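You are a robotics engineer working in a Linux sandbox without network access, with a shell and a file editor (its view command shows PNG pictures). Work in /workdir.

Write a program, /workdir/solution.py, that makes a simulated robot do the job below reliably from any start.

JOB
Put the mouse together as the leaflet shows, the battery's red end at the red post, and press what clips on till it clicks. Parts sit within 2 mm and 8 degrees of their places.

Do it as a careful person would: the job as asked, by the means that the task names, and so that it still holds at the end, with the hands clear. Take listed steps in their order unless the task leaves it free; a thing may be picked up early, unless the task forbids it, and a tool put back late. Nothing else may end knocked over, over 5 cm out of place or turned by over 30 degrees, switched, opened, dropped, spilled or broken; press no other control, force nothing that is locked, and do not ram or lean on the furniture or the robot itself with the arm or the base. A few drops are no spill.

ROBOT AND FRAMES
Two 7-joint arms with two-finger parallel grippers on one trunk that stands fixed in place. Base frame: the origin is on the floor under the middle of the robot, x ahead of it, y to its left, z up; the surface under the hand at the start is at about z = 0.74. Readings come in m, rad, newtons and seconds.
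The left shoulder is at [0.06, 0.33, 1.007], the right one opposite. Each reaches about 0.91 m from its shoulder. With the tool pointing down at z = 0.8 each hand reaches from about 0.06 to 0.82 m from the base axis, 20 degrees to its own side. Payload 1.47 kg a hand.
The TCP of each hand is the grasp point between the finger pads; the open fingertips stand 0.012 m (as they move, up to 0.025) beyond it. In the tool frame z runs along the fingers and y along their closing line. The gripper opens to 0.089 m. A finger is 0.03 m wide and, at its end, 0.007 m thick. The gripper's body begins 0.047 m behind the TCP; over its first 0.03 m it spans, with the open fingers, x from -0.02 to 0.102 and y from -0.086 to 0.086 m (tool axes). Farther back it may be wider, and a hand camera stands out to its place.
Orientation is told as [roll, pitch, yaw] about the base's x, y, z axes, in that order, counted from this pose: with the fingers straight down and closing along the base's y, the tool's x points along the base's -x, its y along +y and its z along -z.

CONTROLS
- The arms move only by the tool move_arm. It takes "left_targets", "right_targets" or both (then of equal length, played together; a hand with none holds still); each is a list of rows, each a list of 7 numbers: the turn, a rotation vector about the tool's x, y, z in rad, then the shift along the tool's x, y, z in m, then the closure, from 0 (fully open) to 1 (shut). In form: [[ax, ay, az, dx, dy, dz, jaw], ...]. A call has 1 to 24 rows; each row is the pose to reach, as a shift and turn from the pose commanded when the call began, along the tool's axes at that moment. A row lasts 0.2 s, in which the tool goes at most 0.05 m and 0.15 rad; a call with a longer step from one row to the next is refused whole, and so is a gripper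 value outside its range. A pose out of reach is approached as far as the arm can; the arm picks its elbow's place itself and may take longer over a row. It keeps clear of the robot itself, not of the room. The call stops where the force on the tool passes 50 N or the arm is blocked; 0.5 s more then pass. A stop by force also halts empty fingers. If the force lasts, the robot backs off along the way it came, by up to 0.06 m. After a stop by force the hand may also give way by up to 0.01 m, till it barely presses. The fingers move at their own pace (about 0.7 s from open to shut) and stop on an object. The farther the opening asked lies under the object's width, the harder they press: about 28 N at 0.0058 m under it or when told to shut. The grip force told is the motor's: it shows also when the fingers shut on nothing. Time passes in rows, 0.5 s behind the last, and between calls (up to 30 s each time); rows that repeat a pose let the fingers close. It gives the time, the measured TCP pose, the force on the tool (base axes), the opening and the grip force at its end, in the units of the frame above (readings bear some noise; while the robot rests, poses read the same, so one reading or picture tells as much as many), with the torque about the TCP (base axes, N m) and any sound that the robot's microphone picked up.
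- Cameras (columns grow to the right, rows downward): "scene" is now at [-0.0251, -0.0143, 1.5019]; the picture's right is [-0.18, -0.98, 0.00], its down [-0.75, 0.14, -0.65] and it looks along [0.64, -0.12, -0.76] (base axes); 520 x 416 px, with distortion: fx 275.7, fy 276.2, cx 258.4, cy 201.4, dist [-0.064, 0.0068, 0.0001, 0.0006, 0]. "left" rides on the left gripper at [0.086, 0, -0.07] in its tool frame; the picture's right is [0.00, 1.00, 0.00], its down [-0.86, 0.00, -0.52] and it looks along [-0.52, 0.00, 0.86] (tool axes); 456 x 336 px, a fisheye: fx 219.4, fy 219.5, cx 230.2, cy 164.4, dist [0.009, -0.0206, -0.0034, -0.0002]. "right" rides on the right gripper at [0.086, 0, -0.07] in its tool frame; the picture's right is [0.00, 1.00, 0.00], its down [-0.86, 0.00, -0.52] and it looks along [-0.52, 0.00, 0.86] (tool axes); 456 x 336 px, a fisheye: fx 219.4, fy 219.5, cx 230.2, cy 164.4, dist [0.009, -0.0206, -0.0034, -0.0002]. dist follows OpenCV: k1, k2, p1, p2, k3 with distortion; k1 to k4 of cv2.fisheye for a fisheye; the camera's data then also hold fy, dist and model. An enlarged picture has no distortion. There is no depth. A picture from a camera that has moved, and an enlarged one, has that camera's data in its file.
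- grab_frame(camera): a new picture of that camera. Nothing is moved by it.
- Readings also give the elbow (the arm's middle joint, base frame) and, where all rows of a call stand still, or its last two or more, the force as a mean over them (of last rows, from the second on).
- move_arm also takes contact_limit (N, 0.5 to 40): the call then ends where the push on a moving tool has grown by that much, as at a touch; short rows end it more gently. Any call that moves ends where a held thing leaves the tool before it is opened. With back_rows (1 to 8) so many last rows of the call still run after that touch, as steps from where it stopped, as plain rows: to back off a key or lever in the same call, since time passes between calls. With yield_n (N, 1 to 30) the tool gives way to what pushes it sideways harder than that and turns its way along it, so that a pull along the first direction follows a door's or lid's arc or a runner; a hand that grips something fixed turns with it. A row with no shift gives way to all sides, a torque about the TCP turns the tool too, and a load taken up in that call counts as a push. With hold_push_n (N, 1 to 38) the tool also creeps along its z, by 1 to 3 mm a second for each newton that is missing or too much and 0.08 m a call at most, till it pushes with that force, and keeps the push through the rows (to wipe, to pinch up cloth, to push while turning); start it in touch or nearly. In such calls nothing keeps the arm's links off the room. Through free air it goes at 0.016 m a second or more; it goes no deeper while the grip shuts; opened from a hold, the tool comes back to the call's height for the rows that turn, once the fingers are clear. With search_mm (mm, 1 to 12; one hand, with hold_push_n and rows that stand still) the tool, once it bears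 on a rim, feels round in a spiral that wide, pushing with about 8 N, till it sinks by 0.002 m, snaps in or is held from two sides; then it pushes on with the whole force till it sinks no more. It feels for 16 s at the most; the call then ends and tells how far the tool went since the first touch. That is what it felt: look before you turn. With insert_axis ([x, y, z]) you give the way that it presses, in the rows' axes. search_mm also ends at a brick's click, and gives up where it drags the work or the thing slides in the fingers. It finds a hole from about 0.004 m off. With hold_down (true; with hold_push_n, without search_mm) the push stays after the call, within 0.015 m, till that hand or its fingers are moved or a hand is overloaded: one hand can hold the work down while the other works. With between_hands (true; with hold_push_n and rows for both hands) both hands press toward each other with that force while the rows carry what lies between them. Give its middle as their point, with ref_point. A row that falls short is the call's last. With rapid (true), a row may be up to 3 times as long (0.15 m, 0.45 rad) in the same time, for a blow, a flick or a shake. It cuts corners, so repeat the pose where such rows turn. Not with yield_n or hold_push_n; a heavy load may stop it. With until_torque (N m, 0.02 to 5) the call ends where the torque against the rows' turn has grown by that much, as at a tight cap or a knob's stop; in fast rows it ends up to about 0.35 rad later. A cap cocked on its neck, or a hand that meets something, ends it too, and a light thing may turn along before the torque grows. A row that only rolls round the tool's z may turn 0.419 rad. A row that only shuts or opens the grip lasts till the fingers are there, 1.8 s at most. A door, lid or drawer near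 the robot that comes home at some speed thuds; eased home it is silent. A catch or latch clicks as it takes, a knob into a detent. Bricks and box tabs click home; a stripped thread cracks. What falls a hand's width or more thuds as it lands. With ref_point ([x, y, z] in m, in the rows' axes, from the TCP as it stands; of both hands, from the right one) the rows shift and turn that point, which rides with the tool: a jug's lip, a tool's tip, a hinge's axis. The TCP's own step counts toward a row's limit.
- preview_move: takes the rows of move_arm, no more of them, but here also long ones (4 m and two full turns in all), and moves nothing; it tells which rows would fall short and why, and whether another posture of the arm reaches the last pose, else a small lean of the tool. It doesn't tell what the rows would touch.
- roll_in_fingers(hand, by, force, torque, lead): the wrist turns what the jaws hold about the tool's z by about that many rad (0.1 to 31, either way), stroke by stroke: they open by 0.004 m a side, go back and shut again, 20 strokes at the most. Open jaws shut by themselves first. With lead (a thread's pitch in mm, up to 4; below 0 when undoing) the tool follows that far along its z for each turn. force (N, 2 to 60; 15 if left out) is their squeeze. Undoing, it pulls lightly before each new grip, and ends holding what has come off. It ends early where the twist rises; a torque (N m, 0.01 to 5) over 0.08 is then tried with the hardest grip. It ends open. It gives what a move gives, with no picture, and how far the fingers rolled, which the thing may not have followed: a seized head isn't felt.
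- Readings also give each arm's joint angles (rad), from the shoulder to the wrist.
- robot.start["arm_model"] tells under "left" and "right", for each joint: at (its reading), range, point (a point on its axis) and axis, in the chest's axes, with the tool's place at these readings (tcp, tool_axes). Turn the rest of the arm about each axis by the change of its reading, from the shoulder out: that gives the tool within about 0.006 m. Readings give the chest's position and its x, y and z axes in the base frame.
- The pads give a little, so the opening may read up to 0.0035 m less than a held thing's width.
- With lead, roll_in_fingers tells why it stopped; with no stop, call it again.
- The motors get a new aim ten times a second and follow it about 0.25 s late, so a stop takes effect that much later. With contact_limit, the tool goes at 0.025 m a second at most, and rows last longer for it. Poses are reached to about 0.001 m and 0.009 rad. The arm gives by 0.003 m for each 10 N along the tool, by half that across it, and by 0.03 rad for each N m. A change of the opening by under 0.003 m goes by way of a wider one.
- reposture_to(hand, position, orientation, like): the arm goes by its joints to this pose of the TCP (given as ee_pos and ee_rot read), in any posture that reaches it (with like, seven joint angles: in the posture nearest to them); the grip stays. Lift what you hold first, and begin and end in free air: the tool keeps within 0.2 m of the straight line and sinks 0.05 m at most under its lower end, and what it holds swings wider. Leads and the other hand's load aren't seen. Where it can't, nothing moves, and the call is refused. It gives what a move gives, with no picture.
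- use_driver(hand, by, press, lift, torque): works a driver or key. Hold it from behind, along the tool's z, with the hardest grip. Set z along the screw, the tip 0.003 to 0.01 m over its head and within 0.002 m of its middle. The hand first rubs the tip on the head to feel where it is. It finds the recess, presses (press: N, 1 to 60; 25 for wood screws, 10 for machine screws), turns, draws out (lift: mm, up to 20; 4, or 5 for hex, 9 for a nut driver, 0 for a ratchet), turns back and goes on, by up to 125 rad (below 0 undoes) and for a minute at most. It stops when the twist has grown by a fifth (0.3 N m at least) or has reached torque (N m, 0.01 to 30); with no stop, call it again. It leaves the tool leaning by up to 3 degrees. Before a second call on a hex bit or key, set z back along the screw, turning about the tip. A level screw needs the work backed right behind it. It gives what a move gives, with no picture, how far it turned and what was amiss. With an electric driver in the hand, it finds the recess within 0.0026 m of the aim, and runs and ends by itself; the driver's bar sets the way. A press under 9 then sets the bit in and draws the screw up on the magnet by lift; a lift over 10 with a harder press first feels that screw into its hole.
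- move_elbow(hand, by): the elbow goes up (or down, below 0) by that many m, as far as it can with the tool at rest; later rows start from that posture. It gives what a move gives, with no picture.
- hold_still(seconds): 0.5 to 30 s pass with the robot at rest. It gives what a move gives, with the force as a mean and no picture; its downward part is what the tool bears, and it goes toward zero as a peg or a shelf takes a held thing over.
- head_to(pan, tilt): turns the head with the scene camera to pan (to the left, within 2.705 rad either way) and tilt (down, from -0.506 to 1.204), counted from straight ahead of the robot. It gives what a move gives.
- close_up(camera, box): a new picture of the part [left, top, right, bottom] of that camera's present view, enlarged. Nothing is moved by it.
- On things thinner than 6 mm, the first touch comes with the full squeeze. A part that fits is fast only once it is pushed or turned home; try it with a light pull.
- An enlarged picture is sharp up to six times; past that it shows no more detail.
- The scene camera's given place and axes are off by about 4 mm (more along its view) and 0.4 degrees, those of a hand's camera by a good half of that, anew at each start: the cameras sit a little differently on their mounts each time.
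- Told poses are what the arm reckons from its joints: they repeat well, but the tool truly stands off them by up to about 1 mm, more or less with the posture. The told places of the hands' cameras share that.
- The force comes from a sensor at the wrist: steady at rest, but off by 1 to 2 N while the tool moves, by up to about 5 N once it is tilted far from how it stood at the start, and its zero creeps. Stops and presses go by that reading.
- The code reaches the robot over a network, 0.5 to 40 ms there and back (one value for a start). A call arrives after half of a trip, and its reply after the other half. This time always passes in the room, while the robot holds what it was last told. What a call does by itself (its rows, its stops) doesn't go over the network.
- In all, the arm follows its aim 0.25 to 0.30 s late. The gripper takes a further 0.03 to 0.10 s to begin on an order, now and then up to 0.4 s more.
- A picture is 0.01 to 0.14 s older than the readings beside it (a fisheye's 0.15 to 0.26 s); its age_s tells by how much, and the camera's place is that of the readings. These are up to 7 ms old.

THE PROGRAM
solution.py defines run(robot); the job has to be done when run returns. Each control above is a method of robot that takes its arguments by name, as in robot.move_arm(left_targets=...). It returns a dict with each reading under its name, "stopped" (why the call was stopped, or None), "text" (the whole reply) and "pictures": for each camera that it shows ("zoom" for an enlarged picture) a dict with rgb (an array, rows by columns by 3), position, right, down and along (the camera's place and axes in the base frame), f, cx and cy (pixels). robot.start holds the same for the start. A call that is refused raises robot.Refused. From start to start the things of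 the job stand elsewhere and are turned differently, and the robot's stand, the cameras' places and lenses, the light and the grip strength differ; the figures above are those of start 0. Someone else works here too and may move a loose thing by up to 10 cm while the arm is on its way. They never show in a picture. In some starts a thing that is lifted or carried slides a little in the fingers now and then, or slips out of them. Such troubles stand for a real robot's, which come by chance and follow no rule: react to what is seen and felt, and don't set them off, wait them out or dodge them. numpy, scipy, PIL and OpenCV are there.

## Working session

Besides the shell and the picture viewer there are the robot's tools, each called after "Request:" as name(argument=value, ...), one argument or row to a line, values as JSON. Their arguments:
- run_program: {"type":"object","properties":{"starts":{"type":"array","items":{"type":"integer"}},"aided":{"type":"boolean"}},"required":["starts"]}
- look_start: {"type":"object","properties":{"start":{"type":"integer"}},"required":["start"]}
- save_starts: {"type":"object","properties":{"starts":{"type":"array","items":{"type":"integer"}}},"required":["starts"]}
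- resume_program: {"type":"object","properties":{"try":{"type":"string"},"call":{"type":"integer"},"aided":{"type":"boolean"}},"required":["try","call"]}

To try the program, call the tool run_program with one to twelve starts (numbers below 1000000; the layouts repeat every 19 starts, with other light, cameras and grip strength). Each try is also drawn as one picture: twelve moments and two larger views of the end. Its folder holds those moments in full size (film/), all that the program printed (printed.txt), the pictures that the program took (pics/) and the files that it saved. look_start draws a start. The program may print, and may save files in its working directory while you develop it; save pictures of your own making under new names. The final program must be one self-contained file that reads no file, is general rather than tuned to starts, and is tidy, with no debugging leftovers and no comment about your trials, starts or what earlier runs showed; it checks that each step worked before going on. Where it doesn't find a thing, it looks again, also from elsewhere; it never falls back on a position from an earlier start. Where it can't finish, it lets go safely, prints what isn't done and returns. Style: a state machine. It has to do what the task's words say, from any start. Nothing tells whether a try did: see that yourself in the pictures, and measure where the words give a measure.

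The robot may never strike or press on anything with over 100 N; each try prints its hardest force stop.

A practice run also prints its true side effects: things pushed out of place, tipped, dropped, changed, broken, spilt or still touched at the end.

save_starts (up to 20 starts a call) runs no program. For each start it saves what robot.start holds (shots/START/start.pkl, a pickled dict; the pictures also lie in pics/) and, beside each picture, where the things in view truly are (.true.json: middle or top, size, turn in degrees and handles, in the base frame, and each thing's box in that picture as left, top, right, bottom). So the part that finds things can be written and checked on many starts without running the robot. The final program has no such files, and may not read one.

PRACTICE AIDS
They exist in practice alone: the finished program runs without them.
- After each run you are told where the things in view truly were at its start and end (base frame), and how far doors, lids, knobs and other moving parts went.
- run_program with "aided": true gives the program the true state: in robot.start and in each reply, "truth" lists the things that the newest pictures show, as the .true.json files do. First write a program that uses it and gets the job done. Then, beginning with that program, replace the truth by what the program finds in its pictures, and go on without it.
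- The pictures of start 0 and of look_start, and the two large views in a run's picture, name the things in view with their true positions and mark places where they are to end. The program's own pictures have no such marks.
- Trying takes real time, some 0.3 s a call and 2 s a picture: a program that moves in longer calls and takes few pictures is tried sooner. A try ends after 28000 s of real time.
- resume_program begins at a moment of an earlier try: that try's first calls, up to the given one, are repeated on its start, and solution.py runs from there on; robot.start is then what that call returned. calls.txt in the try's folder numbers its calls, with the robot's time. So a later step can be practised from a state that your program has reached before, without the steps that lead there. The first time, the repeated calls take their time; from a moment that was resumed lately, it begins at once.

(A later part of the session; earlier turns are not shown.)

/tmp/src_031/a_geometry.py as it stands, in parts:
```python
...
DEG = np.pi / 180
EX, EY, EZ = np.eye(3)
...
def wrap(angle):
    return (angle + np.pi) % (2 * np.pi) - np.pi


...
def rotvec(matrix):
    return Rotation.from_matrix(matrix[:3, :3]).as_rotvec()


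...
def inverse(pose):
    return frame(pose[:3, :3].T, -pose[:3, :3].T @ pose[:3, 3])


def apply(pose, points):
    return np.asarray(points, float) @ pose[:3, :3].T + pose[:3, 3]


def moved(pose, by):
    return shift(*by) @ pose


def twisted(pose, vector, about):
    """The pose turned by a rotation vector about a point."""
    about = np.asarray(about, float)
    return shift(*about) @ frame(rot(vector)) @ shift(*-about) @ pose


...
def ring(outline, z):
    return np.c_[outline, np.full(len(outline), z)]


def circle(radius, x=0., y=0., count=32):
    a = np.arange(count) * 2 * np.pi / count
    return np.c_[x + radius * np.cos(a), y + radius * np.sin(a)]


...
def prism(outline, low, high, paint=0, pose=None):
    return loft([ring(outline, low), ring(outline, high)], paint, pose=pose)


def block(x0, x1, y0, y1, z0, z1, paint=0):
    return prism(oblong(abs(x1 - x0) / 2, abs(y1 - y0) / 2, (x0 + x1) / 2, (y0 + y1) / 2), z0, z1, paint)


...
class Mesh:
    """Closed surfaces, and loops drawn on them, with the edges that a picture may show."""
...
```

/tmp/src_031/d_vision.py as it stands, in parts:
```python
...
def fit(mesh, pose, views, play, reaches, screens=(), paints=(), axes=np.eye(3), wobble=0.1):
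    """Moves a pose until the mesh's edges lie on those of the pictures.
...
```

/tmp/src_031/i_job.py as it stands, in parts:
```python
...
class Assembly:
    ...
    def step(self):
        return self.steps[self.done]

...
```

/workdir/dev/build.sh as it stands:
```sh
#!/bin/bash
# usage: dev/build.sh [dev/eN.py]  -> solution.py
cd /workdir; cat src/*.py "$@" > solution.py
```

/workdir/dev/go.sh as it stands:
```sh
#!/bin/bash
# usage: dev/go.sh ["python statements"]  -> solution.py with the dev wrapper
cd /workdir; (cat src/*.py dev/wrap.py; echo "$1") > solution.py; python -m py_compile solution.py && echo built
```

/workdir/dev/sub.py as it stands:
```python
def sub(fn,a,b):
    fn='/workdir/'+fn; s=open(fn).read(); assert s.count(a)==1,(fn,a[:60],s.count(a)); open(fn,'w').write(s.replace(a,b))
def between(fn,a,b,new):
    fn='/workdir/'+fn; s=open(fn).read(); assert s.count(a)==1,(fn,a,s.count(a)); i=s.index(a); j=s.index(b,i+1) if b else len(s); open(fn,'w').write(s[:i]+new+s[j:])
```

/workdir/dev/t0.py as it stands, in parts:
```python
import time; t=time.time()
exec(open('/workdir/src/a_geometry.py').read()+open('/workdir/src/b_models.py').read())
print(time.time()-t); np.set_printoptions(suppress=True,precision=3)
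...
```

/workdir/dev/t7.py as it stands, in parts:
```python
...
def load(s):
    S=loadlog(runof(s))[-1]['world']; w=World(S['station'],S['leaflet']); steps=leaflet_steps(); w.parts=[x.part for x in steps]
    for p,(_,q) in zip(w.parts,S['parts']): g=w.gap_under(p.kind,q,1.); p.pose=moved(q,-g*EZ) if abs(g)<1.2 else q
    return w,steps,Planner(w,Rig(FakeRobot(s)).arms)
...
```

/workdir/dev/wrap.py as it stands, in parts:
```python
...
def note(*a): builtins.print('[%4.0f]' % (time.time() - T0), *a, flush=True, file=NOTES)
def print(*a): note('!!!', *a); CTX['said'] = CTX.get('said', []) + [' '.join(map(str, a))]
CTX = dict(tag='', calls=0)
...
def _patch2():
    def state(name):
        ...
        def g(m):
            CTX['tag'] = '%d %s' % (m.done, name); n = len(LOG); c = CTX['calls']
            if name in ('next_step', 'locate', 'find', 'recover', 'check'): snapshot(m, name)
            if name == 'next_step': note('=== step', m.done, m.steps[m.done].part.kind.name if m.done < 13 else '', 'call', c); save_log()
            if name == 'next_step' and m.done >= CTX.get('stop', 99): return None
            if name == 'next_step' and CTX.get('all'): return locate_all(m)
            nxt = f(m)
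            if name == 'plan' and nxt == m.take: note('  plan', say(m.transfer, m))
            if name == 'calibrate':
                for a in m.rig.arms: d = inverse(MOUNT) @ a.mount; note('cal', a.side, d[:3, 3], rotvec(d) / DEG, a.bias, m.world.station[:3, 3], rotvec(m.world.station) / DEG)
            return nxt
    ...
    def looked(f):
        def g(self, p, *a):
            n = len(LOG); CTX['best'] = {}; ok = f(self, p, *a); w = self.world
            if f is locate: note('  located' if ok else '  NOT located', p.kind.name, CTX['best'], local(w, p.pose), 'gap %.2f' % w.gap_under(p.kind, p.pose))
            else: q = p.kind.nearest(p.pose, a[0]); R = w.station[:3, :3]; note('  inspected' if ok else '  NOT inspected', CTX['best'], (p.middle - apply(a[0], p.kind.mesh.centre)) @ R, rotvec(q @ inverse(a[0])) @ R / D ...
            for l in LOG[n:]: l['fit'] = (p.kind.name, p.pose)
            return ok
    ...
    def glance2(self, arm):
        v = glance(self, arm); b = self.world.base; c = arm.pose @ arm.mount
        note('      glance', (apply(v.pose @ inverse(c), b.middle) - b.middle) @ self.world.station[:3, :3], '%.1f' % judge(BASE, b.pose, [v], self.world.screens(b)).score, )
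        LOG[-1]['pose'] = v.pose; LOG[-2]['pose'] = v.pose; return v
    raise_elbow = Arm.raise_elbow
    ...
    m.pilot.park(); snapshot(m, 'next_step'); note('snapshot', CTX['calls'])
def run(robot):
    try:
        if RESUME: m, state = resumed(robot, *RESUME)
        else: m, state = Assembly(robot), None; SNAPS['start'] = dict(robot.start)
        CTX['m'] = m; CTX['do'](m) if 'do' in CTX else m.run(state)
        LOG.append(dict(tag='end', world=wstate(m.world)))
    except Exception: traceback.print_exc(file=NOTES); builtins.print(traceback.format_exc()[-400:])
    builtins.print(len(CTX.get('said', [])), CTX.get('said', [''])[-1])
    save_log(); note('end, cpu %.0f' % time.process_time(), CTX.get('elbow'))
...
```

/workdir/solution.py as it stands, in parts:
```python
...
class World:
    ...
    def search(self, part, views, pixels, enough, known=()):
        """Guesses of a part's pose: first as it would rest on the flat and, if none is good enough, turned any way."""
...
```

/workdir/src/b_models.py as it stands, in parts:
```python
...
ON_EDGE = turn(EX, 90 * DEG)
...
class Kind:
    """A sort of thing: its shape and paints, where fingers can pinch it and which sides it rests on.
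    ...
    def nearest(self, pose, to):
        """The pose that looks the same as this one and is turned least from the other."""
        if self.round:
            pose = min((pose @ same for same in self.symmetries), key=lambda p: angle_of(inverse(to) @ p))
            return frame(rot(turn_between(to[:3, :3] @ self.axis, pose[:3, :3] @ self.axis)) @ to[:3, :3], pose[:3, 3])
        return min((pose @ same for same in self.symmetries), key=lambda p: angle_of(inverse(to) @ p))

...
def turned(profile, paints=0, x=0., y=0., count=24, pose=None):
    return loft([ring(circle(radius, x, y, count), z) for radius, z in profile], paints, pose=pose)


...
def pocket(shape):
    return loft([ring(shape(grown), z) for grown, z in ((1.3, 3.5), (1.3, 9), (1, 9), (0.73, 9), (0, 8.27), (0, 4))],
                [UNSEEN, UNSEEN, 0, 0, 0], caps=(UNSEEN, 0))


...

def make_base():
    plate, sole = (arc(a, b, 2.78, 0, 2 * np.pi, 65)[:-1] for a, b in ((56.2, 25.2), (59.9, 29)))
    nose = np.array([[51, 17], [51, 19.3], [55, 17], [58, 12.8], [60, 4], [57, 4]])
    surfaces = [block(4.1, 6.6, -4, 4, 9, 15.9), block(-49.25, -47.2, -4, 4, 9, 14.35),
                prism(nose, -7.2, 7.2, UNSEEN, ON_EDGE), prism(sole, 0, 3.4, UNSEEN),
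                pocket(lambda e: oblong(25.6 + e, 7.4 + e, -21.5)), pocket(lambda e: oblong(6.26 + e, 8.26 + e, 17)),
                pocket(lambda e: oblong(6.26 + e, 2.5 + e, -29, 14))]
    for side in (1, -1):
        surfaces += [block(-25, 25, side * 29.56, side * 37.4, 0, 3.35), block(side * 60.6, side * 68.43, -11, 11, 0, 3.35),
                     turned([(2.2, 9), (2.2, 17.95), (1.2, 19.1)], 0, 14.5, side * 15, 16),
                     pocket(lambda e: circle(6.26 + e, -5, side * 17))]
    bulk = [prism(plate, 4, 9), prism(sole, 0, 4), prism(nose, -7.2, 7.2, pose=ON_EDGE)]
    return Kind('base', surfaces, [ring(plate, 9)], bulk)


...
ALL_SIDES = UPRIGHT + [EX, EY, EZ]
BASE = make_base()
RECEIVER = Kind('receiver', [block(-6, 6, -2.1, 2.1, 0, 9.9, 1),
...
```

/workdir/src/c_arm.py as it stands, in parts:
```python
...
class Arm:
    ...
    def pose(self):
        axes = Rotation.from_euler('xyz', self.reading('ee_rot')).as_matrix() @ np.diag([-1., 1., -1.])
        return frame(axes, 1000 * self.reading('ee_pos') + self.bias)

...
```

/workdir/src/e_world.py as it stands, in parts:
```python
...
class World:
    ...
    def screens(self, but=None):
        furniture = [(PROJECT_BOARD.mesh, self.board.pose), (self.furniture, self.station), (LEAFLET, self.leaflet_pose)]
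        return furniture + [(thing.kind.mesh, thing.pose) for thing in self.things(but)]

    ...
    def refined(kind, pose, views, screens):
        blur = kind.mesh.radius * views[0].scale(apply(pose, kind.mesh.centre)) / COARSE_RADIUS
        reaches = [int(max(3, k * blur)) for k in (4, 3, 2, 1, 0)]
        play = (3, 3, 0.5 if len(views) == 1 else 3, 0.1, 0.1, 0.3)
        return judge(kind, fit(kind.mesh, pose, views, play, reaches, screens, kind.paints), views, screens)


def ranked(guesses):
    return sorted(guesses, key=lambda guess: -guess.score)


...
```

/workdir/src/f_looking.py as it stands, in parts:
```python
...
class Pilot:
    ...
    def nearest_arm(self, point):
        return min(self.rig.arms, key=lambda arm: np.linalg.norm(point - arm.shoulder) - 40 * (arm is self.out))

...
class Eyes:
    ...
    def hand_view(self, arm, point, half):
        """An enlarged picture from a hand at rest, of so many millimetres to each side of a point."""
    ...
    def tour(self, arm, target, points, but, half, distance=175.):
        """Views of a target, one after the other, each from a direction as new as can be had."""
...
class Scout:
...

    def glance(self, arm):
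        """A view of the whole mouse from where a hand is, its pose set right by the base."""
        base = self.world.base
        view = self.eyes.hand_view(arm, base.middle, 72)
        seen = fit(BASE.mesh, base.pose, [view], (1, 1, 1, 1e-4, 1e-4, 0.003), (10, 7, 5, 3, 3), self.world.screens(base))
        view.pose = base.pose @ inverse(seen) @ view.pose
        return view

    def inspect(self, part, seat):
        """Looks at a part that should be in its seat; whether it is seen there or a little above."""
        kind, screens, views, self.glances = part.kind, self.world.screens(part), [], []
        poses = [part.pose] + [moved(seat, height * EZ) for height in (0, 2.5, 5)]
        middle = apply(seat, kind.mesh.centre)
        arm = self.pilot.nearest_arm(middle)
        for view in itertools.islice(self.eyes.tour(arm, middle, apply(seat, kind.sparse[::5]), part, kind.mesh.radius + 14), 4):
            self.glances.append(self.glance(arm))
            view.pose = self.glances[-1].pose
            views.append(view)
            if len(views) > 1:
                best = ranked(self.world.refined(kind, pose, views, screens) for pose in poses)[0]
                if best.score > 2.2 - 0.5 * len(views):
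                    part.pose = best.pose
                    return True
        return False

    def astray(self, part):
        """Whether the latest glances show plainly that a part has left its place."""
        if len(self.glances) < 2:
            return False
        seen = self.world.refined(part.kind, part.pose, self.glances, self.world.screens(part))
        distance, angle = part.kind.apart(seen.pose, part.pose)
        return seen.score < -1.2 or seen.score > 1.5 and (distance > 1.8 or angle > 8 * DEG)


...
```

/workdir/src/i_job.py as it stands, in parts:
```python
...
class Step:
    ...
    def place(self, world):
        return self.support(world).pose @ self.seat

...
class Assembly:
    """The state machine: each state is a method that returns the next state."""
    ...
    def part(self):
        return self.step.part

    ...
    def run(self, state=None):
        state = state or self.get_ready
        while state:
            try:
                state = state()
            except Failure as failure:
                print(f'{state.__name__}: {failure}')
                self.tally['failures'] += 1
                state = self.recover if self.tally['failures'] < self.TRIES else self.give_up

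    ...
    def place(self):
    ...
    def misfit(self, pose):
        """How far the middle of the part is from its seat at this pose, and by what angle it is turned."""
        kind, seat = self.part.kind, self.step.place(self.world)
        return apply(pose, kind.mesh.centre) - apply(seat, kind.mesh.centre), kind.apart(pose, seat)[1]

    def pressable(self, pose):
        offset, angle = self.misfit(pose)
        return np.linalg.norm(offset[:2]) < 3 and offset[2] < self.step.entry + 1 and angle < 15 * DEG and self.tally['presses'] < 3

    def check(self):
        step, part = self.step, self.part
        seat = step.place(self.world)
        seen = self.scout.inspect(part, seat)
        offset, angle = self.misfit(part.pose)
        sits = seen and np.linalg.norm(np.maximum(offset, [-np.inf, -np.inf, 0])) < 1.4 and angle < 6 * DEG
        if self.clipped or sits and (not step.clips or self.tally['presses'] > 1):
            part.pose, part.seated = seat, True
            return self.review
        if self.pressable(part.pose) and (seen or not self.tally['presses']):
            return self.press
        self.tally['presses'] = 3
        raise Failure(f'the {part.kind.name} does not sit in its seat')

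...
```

```bash
cd /workdir && cat dev/sub.py && cat > /tmp/ed.py <<'EOF'
exec(open('/workdir/dev/sub.py').read())
sub('src/b_models.py', '''def make_base():
    plate, sole''', '''def make_base():
    """The base with the blocks that keep it in its place, and its mesh without them."""
    plate, sole''')
sub('src/b_models.py', '''    for side in (1, -1):
        surfaces += [block(-25, 25, side * 29.56, side * 37.4, 0, 3.35), block(side * 60.6, side * 68.43, -11, 11, 0, 3.35),
                     turned([(2.2, 9), (2.2, 17.95), (1.2, 19.1)], 0, 14.5, side * 15, 16),
                     pocket(lambda e: circle(6.26 + e, -5, side * 17))]
    bulk = [prism(plate, 4, 9), prism(sole, 0, 4), prism(nose, -7.2, 7.2, pose=ON_EDGE)]
    return Kind('base', surfaces, [ring(plate, 9)], bulk)
''', '''    blocks, loops = [], [ring(plate, 9)]
    for side in (1, -1):
        blocks += [block(-25, 25, side * 29.56, side * 37.4, 0, 3.35), block(side * 60.6, side * 68.43, -11, 11, 0, 3.35)]
        surfaces += [turned([(2.2, 9), (2.2, 17.95), (1.2, 19.1)], 0, 14.5, side * 15, 16),
                     pocket(lambda e: circle(6.26 + e, -5, side * 17))]
    bulk = [prism(plate, 4, 9), prism(sole, 0, 4), prism(nose, -7.2, 7.2, pose=ON_EDGE)]
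    return Kind('base', surfaces + blocks, loops, bulk), Mesh(surfaces, loops)
''')
sub('src/b_models.py', 'BASE = make_base()', 'BASE, BARE_BASE = make_base()')
between('src/f_looking.py', '    def glance(self, arm):', '    def astray(self, part):', '''    def glance(self, arm):
        """A view of the whole mouse from where a hand is, its pose set right by the base, and by how much that was turned."""
        base = self.world.base
        view = self.eyes.hand_view(arm, base.middle, 72)
        seen = fit(BARE_BASE, base.pose, [view], (1, 1, 1, 1e-4, 1e-4, 0.02), (10, 10, 7, 5, 3, 3), self.world.screens(base))
        view.pose = base.pose @ inverse(seen) @ view.pose
        return view, rotvec(inverse(base.pose) @ seen)[2]

    def inspect(self, part, seat):
        """Looks at a part that should be in its seat; whether it is seen there or a little above.

        The base has some play between its blocks, so the mouse is turned as these views show it.
        """
        world, kind, middle = self.world, part.kind, apply(seat, part.kind.mesh.centre)
        poses = [part.pose] + [moved(seat, height * EZ) for height in (0, 2.5, 5)]
        arm, views, turns, self.glances, seen = self.pilot.nearest_arm(middle), [], [], [], False
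        for view in itertools.islice(self.eyes.tour(arm, middle, apply(seat, kind.sparse[::5]), part, kind.mesh.radius + 14), 4):
            glance, angle = self.glance(arm)
            view.pose = glance.pose
            for record, entry in ((views, view), (turns, angle), (self.glances, glance)):
                record.append(entry)
            if len(views) > 1:
                best = ranked(world.refined(kind, pose, views, world.screens(part)) for pose in poses)[0]
                if best.score > 2.2 - 0.5 * len(views):
                    part.pose, seen = best.pose, True
                    break
        pivot = world.base.pose[:3, 3]
        for thing in {part, *world.mouse, *self.glances}:
            thing.pose = twisted(thing.pose, np.median(turns or 0) * EZ, pivot)
        return seen

''')
sub('src/f_looking.py', '(distance > 1.8 or angle > 8 * DEG)', '(distance > 2 or angle > 8 * DEG)')
sub('src/i_job.py', '''        seat = step.place(self.world)
        seen = self.scout.inspect(part, seat)
        offset, angle = self.misfit(part.pose)
        sits = seen and np.linalg.norm(np.maximum(offset, [-np.inf, -np.inf, 0])) < 1.4 and angle < 6 * DEG
        if self.clipped or sits and (not step.clips or self.tally['presses'] > 1):
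            part.pose, part.seated = seat, True
            return self.review
        if self.pressable(part.pose) and (seen or not self.tally['presses']):
''', '''        seen, presses = self.scout.inspect(part, step.place(self.world)), self.tally['presses']
        offset, angle = self.misfit(part.pose)
        sits = seen and np.linalg.norm(np.maximum(offset, [-np.inf, -np.inf, 0])) < 1.4 + 0.2 * presses and angle < 6 * DEG
        if self.clipped or sits and (not step.clips or presses > 1):
            part.pose, part.seated = step.place(self.world), True
            return self.review
        if self.pressable(part.pose) and (seen or not presses):
''')
sub('dev/wrap.py', "v = glance(self, arm); b = self.world.base", "v, yaw = glance(self, arm); b = self.world.base")
sub('dev/wrap.py', "self.world.screens(b)).score, )", "self.world.screens(b)).score, 'yaw %.1f of %.1f' % (yaw / DEG, rotvec(inverse(self.world.station) @ b.pose)[2] / DEG))")
sub('dev/wrap.py', "LOG[-2]['pose'] = v.pose; return v", "LOG[-2]['pose'] = v.pose; return v, yaw")
sub('dev/wrap.py', "else: q = p.kind.nearest(p.pose, a[0])", "else: a = [CTX['m'].step.place(w)]; q = p.kind.nearest(p.pose, a[0])")
EOF
python /tmp/ed.py && grep -n "def twisted" -A8 src/a_geometry.py; grep -n "def moved" -A6 src/a_geometry.py; grep -n "station" src/*.py | grep -v "^src/e_world\|^src/g_planner" | cut -c1-170
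```

```text
def sub(fn,a,b):
    fn='/workdir/'+fn; s=open(fn).read(); assert s.count(a)==1,(fn,a[:60],s.count(a)); open(fn,'w').write(s.replace(a,b))
def between(fn,a,b,new):
    fn='/workdir/'+fn; s=open(fn).read(); assert s.count(a)==1,(fn,a,s.count(a)); i=s.index(a); j=s.index(b,i+1) if b else len(s); open(fn,'w').write(s[:i]+new+s[j:])
77:def twisted(pose, vector, about):
78-    """The pose turned by a rotation vector about a point."""
79-    about = np.asarray(about, float)
80-    return shift(*about) @ frame(rot(vector)) @ shift(*-about) @ pose
81-
82-
83-def blend(a, b, share):
84-    return frame(rot(share * rotvec(b @ inverse(a))) @ a[:3, :3], a[:3, 3] + share * (b[:3, 3] - a[:3, 3]))
85-
73:def moved(pose, by):
74-    return shift(*by) @ pose
75-
76-
77-def twisted(pose, vector, about):
78-    """The pose turned by a rotation vector about a point."""
79-    about = np.asarray(about, float)
src/b_models.py:155:    stations = 8.55 + 49.4 * np.sin(share * 0.45 * np.pi) / np.sin(0.45 * np.pi)
src/b_models.py:158:    for x, size in zip(stations, sizes(share)):
src/f_looking.py:42:        points = self.world.obstacles(self.world.station[:3, 3], far=900)
src/f_looking.py:49:            place = place + max(self.world.station[2, 3] + height - place[2], 0) * EZ + back * unit((arm.shoulder - place) * [1, 1, 0])
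src/f_looking.py:186:            self.scene_fix = level @ inverse(world.station) @ self.scene_fix
src/f_looking.py:187:            world.correct(level @ inverse(world.station))
src/f_looking.py:192:    """Finds the station and the parts: roughly with the head's camera, then closely with a hand's."""
src/f_looking.py:200:    def find_station(self):
src/f_looking.py:205:            station = board_in(self.eyes.scene_view([(*0.15 * size, *0.85 * size)]))
src/f_looking.py:206:            if station is not None:
src/f_looking.py:207:                self.eyes.head_to(np.arctan2(station[1, 3], station[0, 3]), tilt)
src/f_looking.py:208:                view = self.overview(station, 80)
src/f_looking.py:209:                station = board_in(view)
src/f_looking.py:210:                if station is not None:
src/f_looking.py:211:                    self.world = self.pilot.world = World(station, leaflet_in(view, station))
src/f_looking.py:215:    def overview(self, station, margin):
src/f_looking.py:219:        seen = apply(inverse(camera) @ station, corners)
src/f_looking.py:229:        view.discount(PROJECT_BOARD.mesh, world.station)
src/f_looking.py:236:                part.pose = world.station @ ON_STANDS[kind]
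src/f_looking.py:240:            pixels = hot_spots(kind, view, view.scale(world.station[:3, 3]), mask, 8)
src/f_looking.py:251:                view.discount(PROJECT_BOARD.mesh, world.station)
src/f_looking.py:265:            view.discount(PROJECT_BOARD.mesh, world.station)
src/h_hands.py:163:        if arm.pose[2, 3] < self.pilot.world.station[2, 3] + CRUISE:
src/i_job.py:86:        view = self.scout.find_station()
src/i_job.py:127:            self.scout.survey(loose, self.scout.overview(world.station, ROAM))
src/i_job.py:131:            self.scout.look_round(part, apply(world.station, TILES), 130, self.step.place(world))
```

```bash
cd /workdir && cat > /tmp/ed.py <<'EOF'
exec(open('/workdir/dev/sub.py').read())
sub('src/i_job.py', '''            except Failure as failure:
                print(f'{state.__name__}: {failure}')
                self.tally['failures'] += 1
''', '''            except Exception as failure:  # whatever went wrong, the hands must still be brought clear
                print(f'{state.__name__}: {failure}')
                self.tally['failures'] += 1
''')
sub('src/i_job.py', '''        except Failure as failure:
            print(f'give_up: {failure}')
        print('Not done; still to go in:', ', '.join(step.part.kind.name for step in self.steps if not step.part.seated))
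''', '''        except Exception as failure:
            print(f'give_up: {failure}')
        left = ', '.join(step.part.kind.name for step in self.steps if not step.part.seated)
        print(f'Not done; still to go in: {left}.' if left else 'Not done: all parts are in, but a hand could not be parked.')
''')
open('src/j_run.py','w').write('''

def run(robot):
    Assembly(robot).run()
''')
sub('dev/wrap.py', '''            nxt = f(m)
''', '''            try: nxt = f(m)
            except Failure: raise
            except Exception: note('!!! BUG', traceback.format_exc()); raise
''')
EOF
python /tmp/ed.py; python -c "
import pickle
D=pickle.load(open('runs/038_start53/snaps.pkl','rb'))
print([(k,v['state']) for k,v in D.items() if k!='start' and 690<k<1110])"; dev/go.sh "RESUME=('038_start53',903)"
```

```text
[(698, 'locate'), (725, 'locate'), (763, 'locate'), (804, 'locate'), (830, 'locate'), (839, 'recover'), (842, 'find'), (861, 'locate'), (871, 'check'), (890, 'check'), (903, 'locate'), (930, 'locate'), (969, 'locate'), (1025, 'locate'), (1070, 'check'), (1091, 'check'), (1103, 'check')]
built
```

Request:
resume_program(
  try="038_start53",
  call=903,
  aided=true,
)

```text
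start 53: the program ran to its end; ended at 1744 s after 255 calls; force stops 0; side effects: none; picture: runs/041_start53/film.png
truly, at the start (base frame, m): blue receiver middle [0.548, 0.164, 0.759], turned 49.0 degrees; brass weight middle [0.701, 0.079, 0.759], turned -79.0 degrees; brass weight middle [0.482, 0.197, 0.746], turned 90.0 degrees; yellow lens middle [0.781, -0.245, 0.758], turned 39.0 degrees; mouse circuit board middle [0.572, 0.082, 0.767], turned -90.0 degrees; grey scroll wheel middle [0.732, -0.173, 0.764], turned -90.0 degrees; mouse battery middle [0.69, 0.147, 0.758], turned -57.0 degrees; white speed button middle [0.697, -0.151, 0.763], turned -5.0 degrees; pink button cover middle [0.572, -0.299, 0.761], turned -123.0 degrees; grey button cover middle [0.711, -0.258, 0.764], turned 18.0 degrees; pink palm shell middle [0.572, -0.025, 0.768], turned 131.0 degrees; green t-shirt middle [0.569, -0.522, 0.773], its own corners (two of the hem, then the upper outer ends) [[0.689, -0.559, 0.746], [0.576, -0.46, 0.746], [0.557, -0.487, 0.745], [0.613, -0.597, 0.745]], the middle of its top edge [0.505, -0.499, 0.749], 20% lying open; yellow basket middle [0.582, -0.516, 0.77], turned -90.0 degrees; black mouse base middle [0.667, -0.048, 0.761], turned -90.0 degrees; green project board middle [0.637, -0.048, 0.753], turned -90.0 degrees; blue t-shirt middle [0.569, 0.414, 0.773], its own corners (two of the hem, then the upper outer ends) [[0.689, 0.377, 0.746], [0.576, 0.476, 0.746], [0.557, 0.449, 0.745], [0.613, 0.339, 0.745]], the middle of its top edge [0.505, 0.437, 0.749], 20% lying open
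truly, at the end (base frame, m): brass weight middle [0.651, -0.042, 0.763], turned -137.0 degrees; mouse circuit board middle [0.666, -0.077, 0.768], turned -92.0 degrees; grey scroll wheel middle [0.665, -0.086, 0.773], turned -92.0 degrees; mouse battery middle [0.668, -0.026, 0.762], turned -92.0 degrees; red microswitch middle [0.679, -0.081, 0.766], turned 87.0 degrees; white speed button middle [0.667, -0.065, 0.774], turned 87.0 degrees; pink button cover middle [0.685, -0.081, 0.771], turned -91.0 degrees; grey button cover middle [0.648, -0.08, 0.771], turned -91.0 degrees; pink palm shell middle [0.668, -0.021, 0.772], turned -93.0 degrees; blue t-shirt middle [0.569, 0.414, 0.773], its own corners (two of the hem, then the upper outer ends) [[0.689, 0.377, 0.746], [0.576, 0.476, 0.746], [0.557, 0.449, 0.745], [0.613, 0.339, 0.745]], the middle of its top edge [0.505, 0.437, 0.749], 20% lying open; green t-shirt middle [0.569, -0.522, 0.773], its own corners (two of the hem, then the upper outer ends) [[0.689, -0.559, 0.746], [0.576, -0.46, 0.746], [0.557, -0.487, 0.745], [0.613, -0.597, 0.745]], the middle of its top edge [0.505, -0.499, 0.749], 20% lying open; cream basket middle [0.582, 0.42, 0.77], turned -90.0 degrees; yellow basket middle [0.582, -0.516, 0.77], turned -90.0 degrees
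2 The mouse is put together.
```

```bash
cd /workdir; cut -c8-170 runs/041_start53/notes.txt | grep -v "free\|touch\|stopped" | head -70
```

```text
  located grey cover {2: 2.2} [216.29  14.06 -12.71] e[-40.2  -5.7 107.8] gap 0.00
  plan r>SEAT c11.8 w53.2 lean 31/10 gaps [3.0, 0.7] lift 6
    sight 11 take grey cover score 2.5 shift [-1.64 -0.31 -0.17] turn [-0.09 -0.02  0.16] open 58.9
    sight 11 carry grey cover score 3.3 shift [-0.22 -0.04 -0.34] turn [ 0.05  4.56 -0.44] open 53.1
    sight 11 carry base score 1.0 shift [-0.14  0.31 -0.  ] turn [0.   0.   0.11] open 53.1
      glance [-0.17 -0.03  0.04] 1.8 yaw -2.1 of 0.0
      glance [-0.53 -1.01  0.6 ] -0.2 yaw -1.0 of 0.0
      glance [-0.65  0.33  0.31] 1.4 yaw -1.6 of 0.0
      glance [-0.49  0.09 -0.2 ] 1.6 yaw -2.2 of 0.0
  inspected {2: -0.6, 3: 0.2, 4: 0.8} [-0.35 -0.07  1.5 ] [ 0.49 -0.03  0.06]
   call 983 heard 'snap'
      glance [-0.15 -0.49 -0.24] 1.6 yaw -0.6 of -1.8
      glance [-0.24 -0.64  0.36] -0.7 yaw -0.5 of -1.8
  inspected {2: 1.7} [-0.35  0.16  0.13] [-0.19  0.1   0.19]
      review receiver 1.1 0.6 1
      review weight 0.7 0.5 0
      review weight 0.9 0.7 1
      review lens 0.0 0.0 0
      review circuit board 0.9 0.4 1
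      review scroll wheel 2.2 0.6 2
=== step 12 palm shell call 1000
  located palm shell {2: 2.5} [ -42.49 -111.2     0.54] e[   0.9    0.5 -139. ] gap 0.00
  plan r>SEAT c4.8 w58.0 lean 1/0 gaps [3.0, 2.0] lift 0
    sight 12 take palm shell score 2.0 shift [ 0.35  0.24 -0.06] turn [ 0.    0.   -0.16] open 64.1
  located palm shell {2: 2.6} [ -47.39 -113.92    0.  ] e[  -0.     0.  -138.6] gap 0.00
  plan r>SEAT c5.5 w58.0 lean 10/10 gaps [3.0, 2.0] lift 0
    sight 12 take palm shell score 2.2 shift [0.23 0.12 0.07] turn [-0.01  0.01 -0.11] open 63.5
    sight 12 carry palm shell score 2.3 shift [ 0.12  0.02 -0.6 ] turn [-0.06  1.16  0.1 ] open 57.7
    sight 12 carry base score 0.3 shift [ 0.03 -0.41  0.01] turn [-0.    0.    0.07] open 57.7
   call 1065 heard 'snap, pop'
      glance [-0.06 -0.03 -0.07] -0.3 yaw 0.0 of -2.4
      glance [ 0.25 -0.12 -0.01] -0.5 yaw 0.0 of -2.4
  inspected {2: 2.1} [-0.76 -0.64  0.28] [ 1.31  0.36 -0.31]
      glance [ 0.    0.13 -0.09] -0.2 yaw -0.0 of -2.3
      glance [-0.  0. -0.] -0.4 yaw 0.0 of -2.3
  inspected {2: 2.0} [-1.1   0.6   0.06] [-1.36 -0.09 -0.12]
      glance [ 0.    0.15 -0.1 ] -0.0 yaw -0.0 of -2.3
      glance [0.12 0.14 0.17] -0.2 yaw -0.1 of -2.3
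  inspected {2: 2.1} [-0.95  0.58  0.22] [-0.42 -0.13 -0.12]
      review receiver 0.0 0.0 0
      review weight 0.0 0.0 0
      review weight 0.0 0.0 0
      review lens 0.0 0.0 0
      review circuit board 0.2 0.4 2
      review scroll wheel 2.0 0.5 1
=== step 13  call 1126
   call 1151 heard 'snap'
=== step 13  call 1153
!!! The mouse is put together.
end, cpu 42 {'n': 23, 'off': 80, 'y': -385}
```

```bash
cd /workdir; dev/build.sh && sed -n 40,167p src/a_geometry.py; python - <<'EOF'
import ast,collections,re
src=open('/workdir/solution.py').read(); t=ast.parse(src)
names=collections.Counter(re.findall(r'[A-Za-z_]\w*',src))
print('once:',[n for n in {getattr(x,'name',None) for x in ast.walk(t)}|{x.id for x in ast.walk(t) if isinstance(x,ast.Name) and isinstance(x.ctx,ast.Store)}|{x.attr for x in ast.walk(t) if isinstance(x,ast.Attribute) and isinstance(x.ctx,ast.Store)} if n and names[n]<2])
print(len(src.splitlines()), max(map(len,src.splitlines())), [l for l in src.splitlines() if re.search(r'open\(|pickle|truth|start \d|trial',l)])
EOF
python -m pyflakes solution.py 2>&1 | head; grep -n "#" solution.py | cut -c1-170
```

```text
def rotvec(matrix):
    return Rotation.from_matrix(matrix[:3, :3]).as_rotvec()


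def angle_of(matrix):
    return np.arccos(np.clip((np.trace(matrix[:3, :3]) - 1) / 2, -1, 1))


def frame(rotation=None, origin=(0, 0, 0)):
    pose = np.eye(4)
    if rotation is not None:
        pose[:3, :3] = rotation
    pose[:3, 3] = origin
    return pose


def shift(x=0., y=0., z=0.):
    return frame(None, (x, y, z))


def turn(axis, angle):
    return frame(rot(np.asarray(axis, float) * angle))


def inverse(pose):
    return frame(pose[:3, :3].T, -pose[:3, :3].T @ pose[:3, 3])


def apply(pose, points):
    return np.asarray(points, float) @ pose[:3, :3].T + pose[:3, 3]


def moved(pose, by):
    return shift(*by) @ pose


def twisted(pose, vector, about):
    """The pose turned by a rotation vector about a point."""
    about = np.asarray(about, float)
    return shift(*about) @ frame(rot(vector)) @ shift(*-about) @ pose


def blend(a, b, share):
    return frame(rot(share * rotvec(b @ inverse(a))) @ a[:3, :3], a[:3, 3] + share * (b[:3, 3] - a[:3, 3]))


def turn_between(a, b):
    """The shortest rotation vector that takes direction a to direction b."""
    a, b = unit(a), unit(b)
    axis = np.cross(a, b)
    if np.linalg.norm(axis) < 1e-9 and a @ b < 0:
        axis = np.cross(a, EX if abs(a[0]) < 0.9 else EY)
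    return unit(axis) * np.arccos(np.clip(a @ b, -1, 1))


def all_round(count):
    """Directions spread evenly over the sphere."""
    k = np.arange(count) + 0.5
    z = 1 - 2 * k / count
    return np.c_[np.sqrt(1 - z * z) * np.cos(2.39996 * k), np.sqrt(1 - z * z) * np.sin(2.39996 * k), z]


# ---------------------------------------------------------------- meshes

UNSEEN = -1  # paint of faces whose edges are not to be looked for
NO_RIM = -1


def ring(outline, z):
    return np.c_[outline, np.full(len(outline), z)]


def circle(radius, x=0., y=0., count=32):
    a = np.arange(count) * 2 * np.pi / count
    return np.c_[x + radius * np.cos(a), y + radius * np.sin(a)]


def oblong(half_x, half_y, x=0., y=0., corner=0.):
    signs = np.array([[1, 1], [-1, 1], [-1, -1], [1, -1]])
    if not corner:
        return signs * [half_x, half_y] + [x, y]
    arcs = [(k + np.linspace(0, 1, 5)) * np.pi / 2 for k in range(4)]
    return np.vstack([s * [half_x - corner, half_y - corner] + corner * np.c_[np.cos(a), np.sin(a)]
                      for s, a in zip(signs, arcs)]) + [x, y]


def loft(rings, paints=0, caps=None, pose=None):
    """A closed surface through rings of equal point count: (points, triangles, paint of each triangle)."""
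    n, bands = len(rings[0]), len(rings) - 1
    paints = np.broadcast_to(paints if np.ndim(paints) == 2 else np.reshape(paints, (-1, 1)), (bands, n))
    caps = (paints[0, 0], paints[-1, 0]) if caps is None else caps
    i = np.arange(n)
    j = (i + 1) % n
    triangles, paint = [], []
    for k in range(bands):
        a, b = k * n, (k + 1) * n
        triangles += [np.c_[a + i, a + j, b + j], np.c_[a + i, b + j, b + i]]
        paint += 2 * list(paints[k])
    m = np.arange(1, n // 2 + 1)
    cap = np.vstack([np.c_[m - 1, m, n - m], np.c_[m, n - m - 1, n - m]])
    cap = cap[(cap[:, 0] < cap[:, 1]) & (cap[:, 1] < cap[:, 2])]
    triangles += [cap[:, ::-1], cap + bands * n]
    paint += [caps[0]] * len(cap) + [caps[1]] * len(cap)
    points, triangles = np.vstack(rings), np.vstack(triangles)
    if pose is not None:
        points = apply(pose, points)
    if np.linalg.det(points[triangles]).sum() < 0:
        triangles = triangles[:, ::-1]
    return points, triangles, np.array(paint)


def prism(outline, low, high, paint=0, pose=None):
    return loft([ring(outline, low), ring(outline, high)], paint, pose=pose)


def block(x0, x1, y0, y1, z0, z1, paint=0):
    return prism(oblong(abs(x1 - x0) / 2, abs(y1 - y0) / 2, (x0 + x1) / 2, (y0 + y1) / 2), z0, z1, paint)


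def spread_along(ends, lengths, spacing):
    """Evenly spaced points on a chain of segments, with the segment that each lies on."""
    reach = np.cumsum(lengths)
    at = np.arange(spacing / 2, reach[-1], spacing)
    k = np.searchsorted(reach, at)
    return k, ends[k, 1] + ((reach[k] - at) / lengths[k])[:, None] * (ends[k, 0] - ends[k, 1])


once: ['numpy']
2407 138 []
python3.13: No module named pyflakes
22:# ---------------------------------------------------------------- geometry
103:# ---------------------------------------------------------------- meshes
105:UNSEEN = -1  # paint of faces whose edges are not to be looked for
255:# ---------------------------------------------------------------- the parts
257:# A paint is a range of log(red / green), log(blue / green) and log(brightness against the mat).
272:# A way to set a part down: the side that is down when it is let go and when it has come to rest, and the cost.  So that
273:# a finger can reach below the part, it may be set at the rim of the mat, with one of its ledges outward, a margin inside.
276:# A way to hold a part: the line along which the fingers close, the points that each can bear on, and the cost.
471:# The project board carries the base in its middle, with the nose along x, and a few stands.
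491:# ---------------------------------------------------------------- arms
694:            self.aim = blend(self.aim, self.pose, 0.5)  # what is commanded is not told, so it is gauged from the readings
746:# ---------------------------------------------------------------- pictures
1042:# ---------------------------------------------------------------- the table and what lies on it
1045:ROAM = 150.  # how far from the mat a part is looked for
1053:        self.seated, self.absent = False, []  # whether it is part of the mouse, and where it was looked for in vain
1309:# ---------------------------------------------------------------- getting about and looking
1311:CRUISE = 110.  # height of the TCP over the mat between two places
1312:# Ways round: how high they go, how far back toward the shoulder and whether the tool is turned upright.
1314:SHARPEST = 1316.  # focal length beyond which an enlarged picture of a hand camera shows no more
1658:# ---------------------------------------------------------------- planning the grips
1660:OFFSETS = np.arange(-22., 22.5)  # of the fingers, sideways from the middle of what they pinch
1661:DEPTHS = np.arange(0, 13, 0.5)  # of the fingers, beyond the least that holds
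1663:# Room kept round the fingers, how far each stands off the part while open, and what it costs to have no more.
1960:# ---------------------------------------------------------------- taking and placing
1962:GIVE = 0.5  # of the arm, in millimetres to the newton
1972:        self.load, self.missed = None, []  # what is held, and the widths of the pinches that failed since the last that held
2145:# ---------------------------------------------------------------- the job
2148:TILES = [(x, y, 0) for y in (-150, 40) for x in (0, 210, -210)]  # places on the mat from which all of it can be seen
2193:    TRIES, PLANS = 24, 32  # the most failures and plans for one part
2221:            except Exception as failure:  # whatever went wrong, the hands must still be brought clear
```

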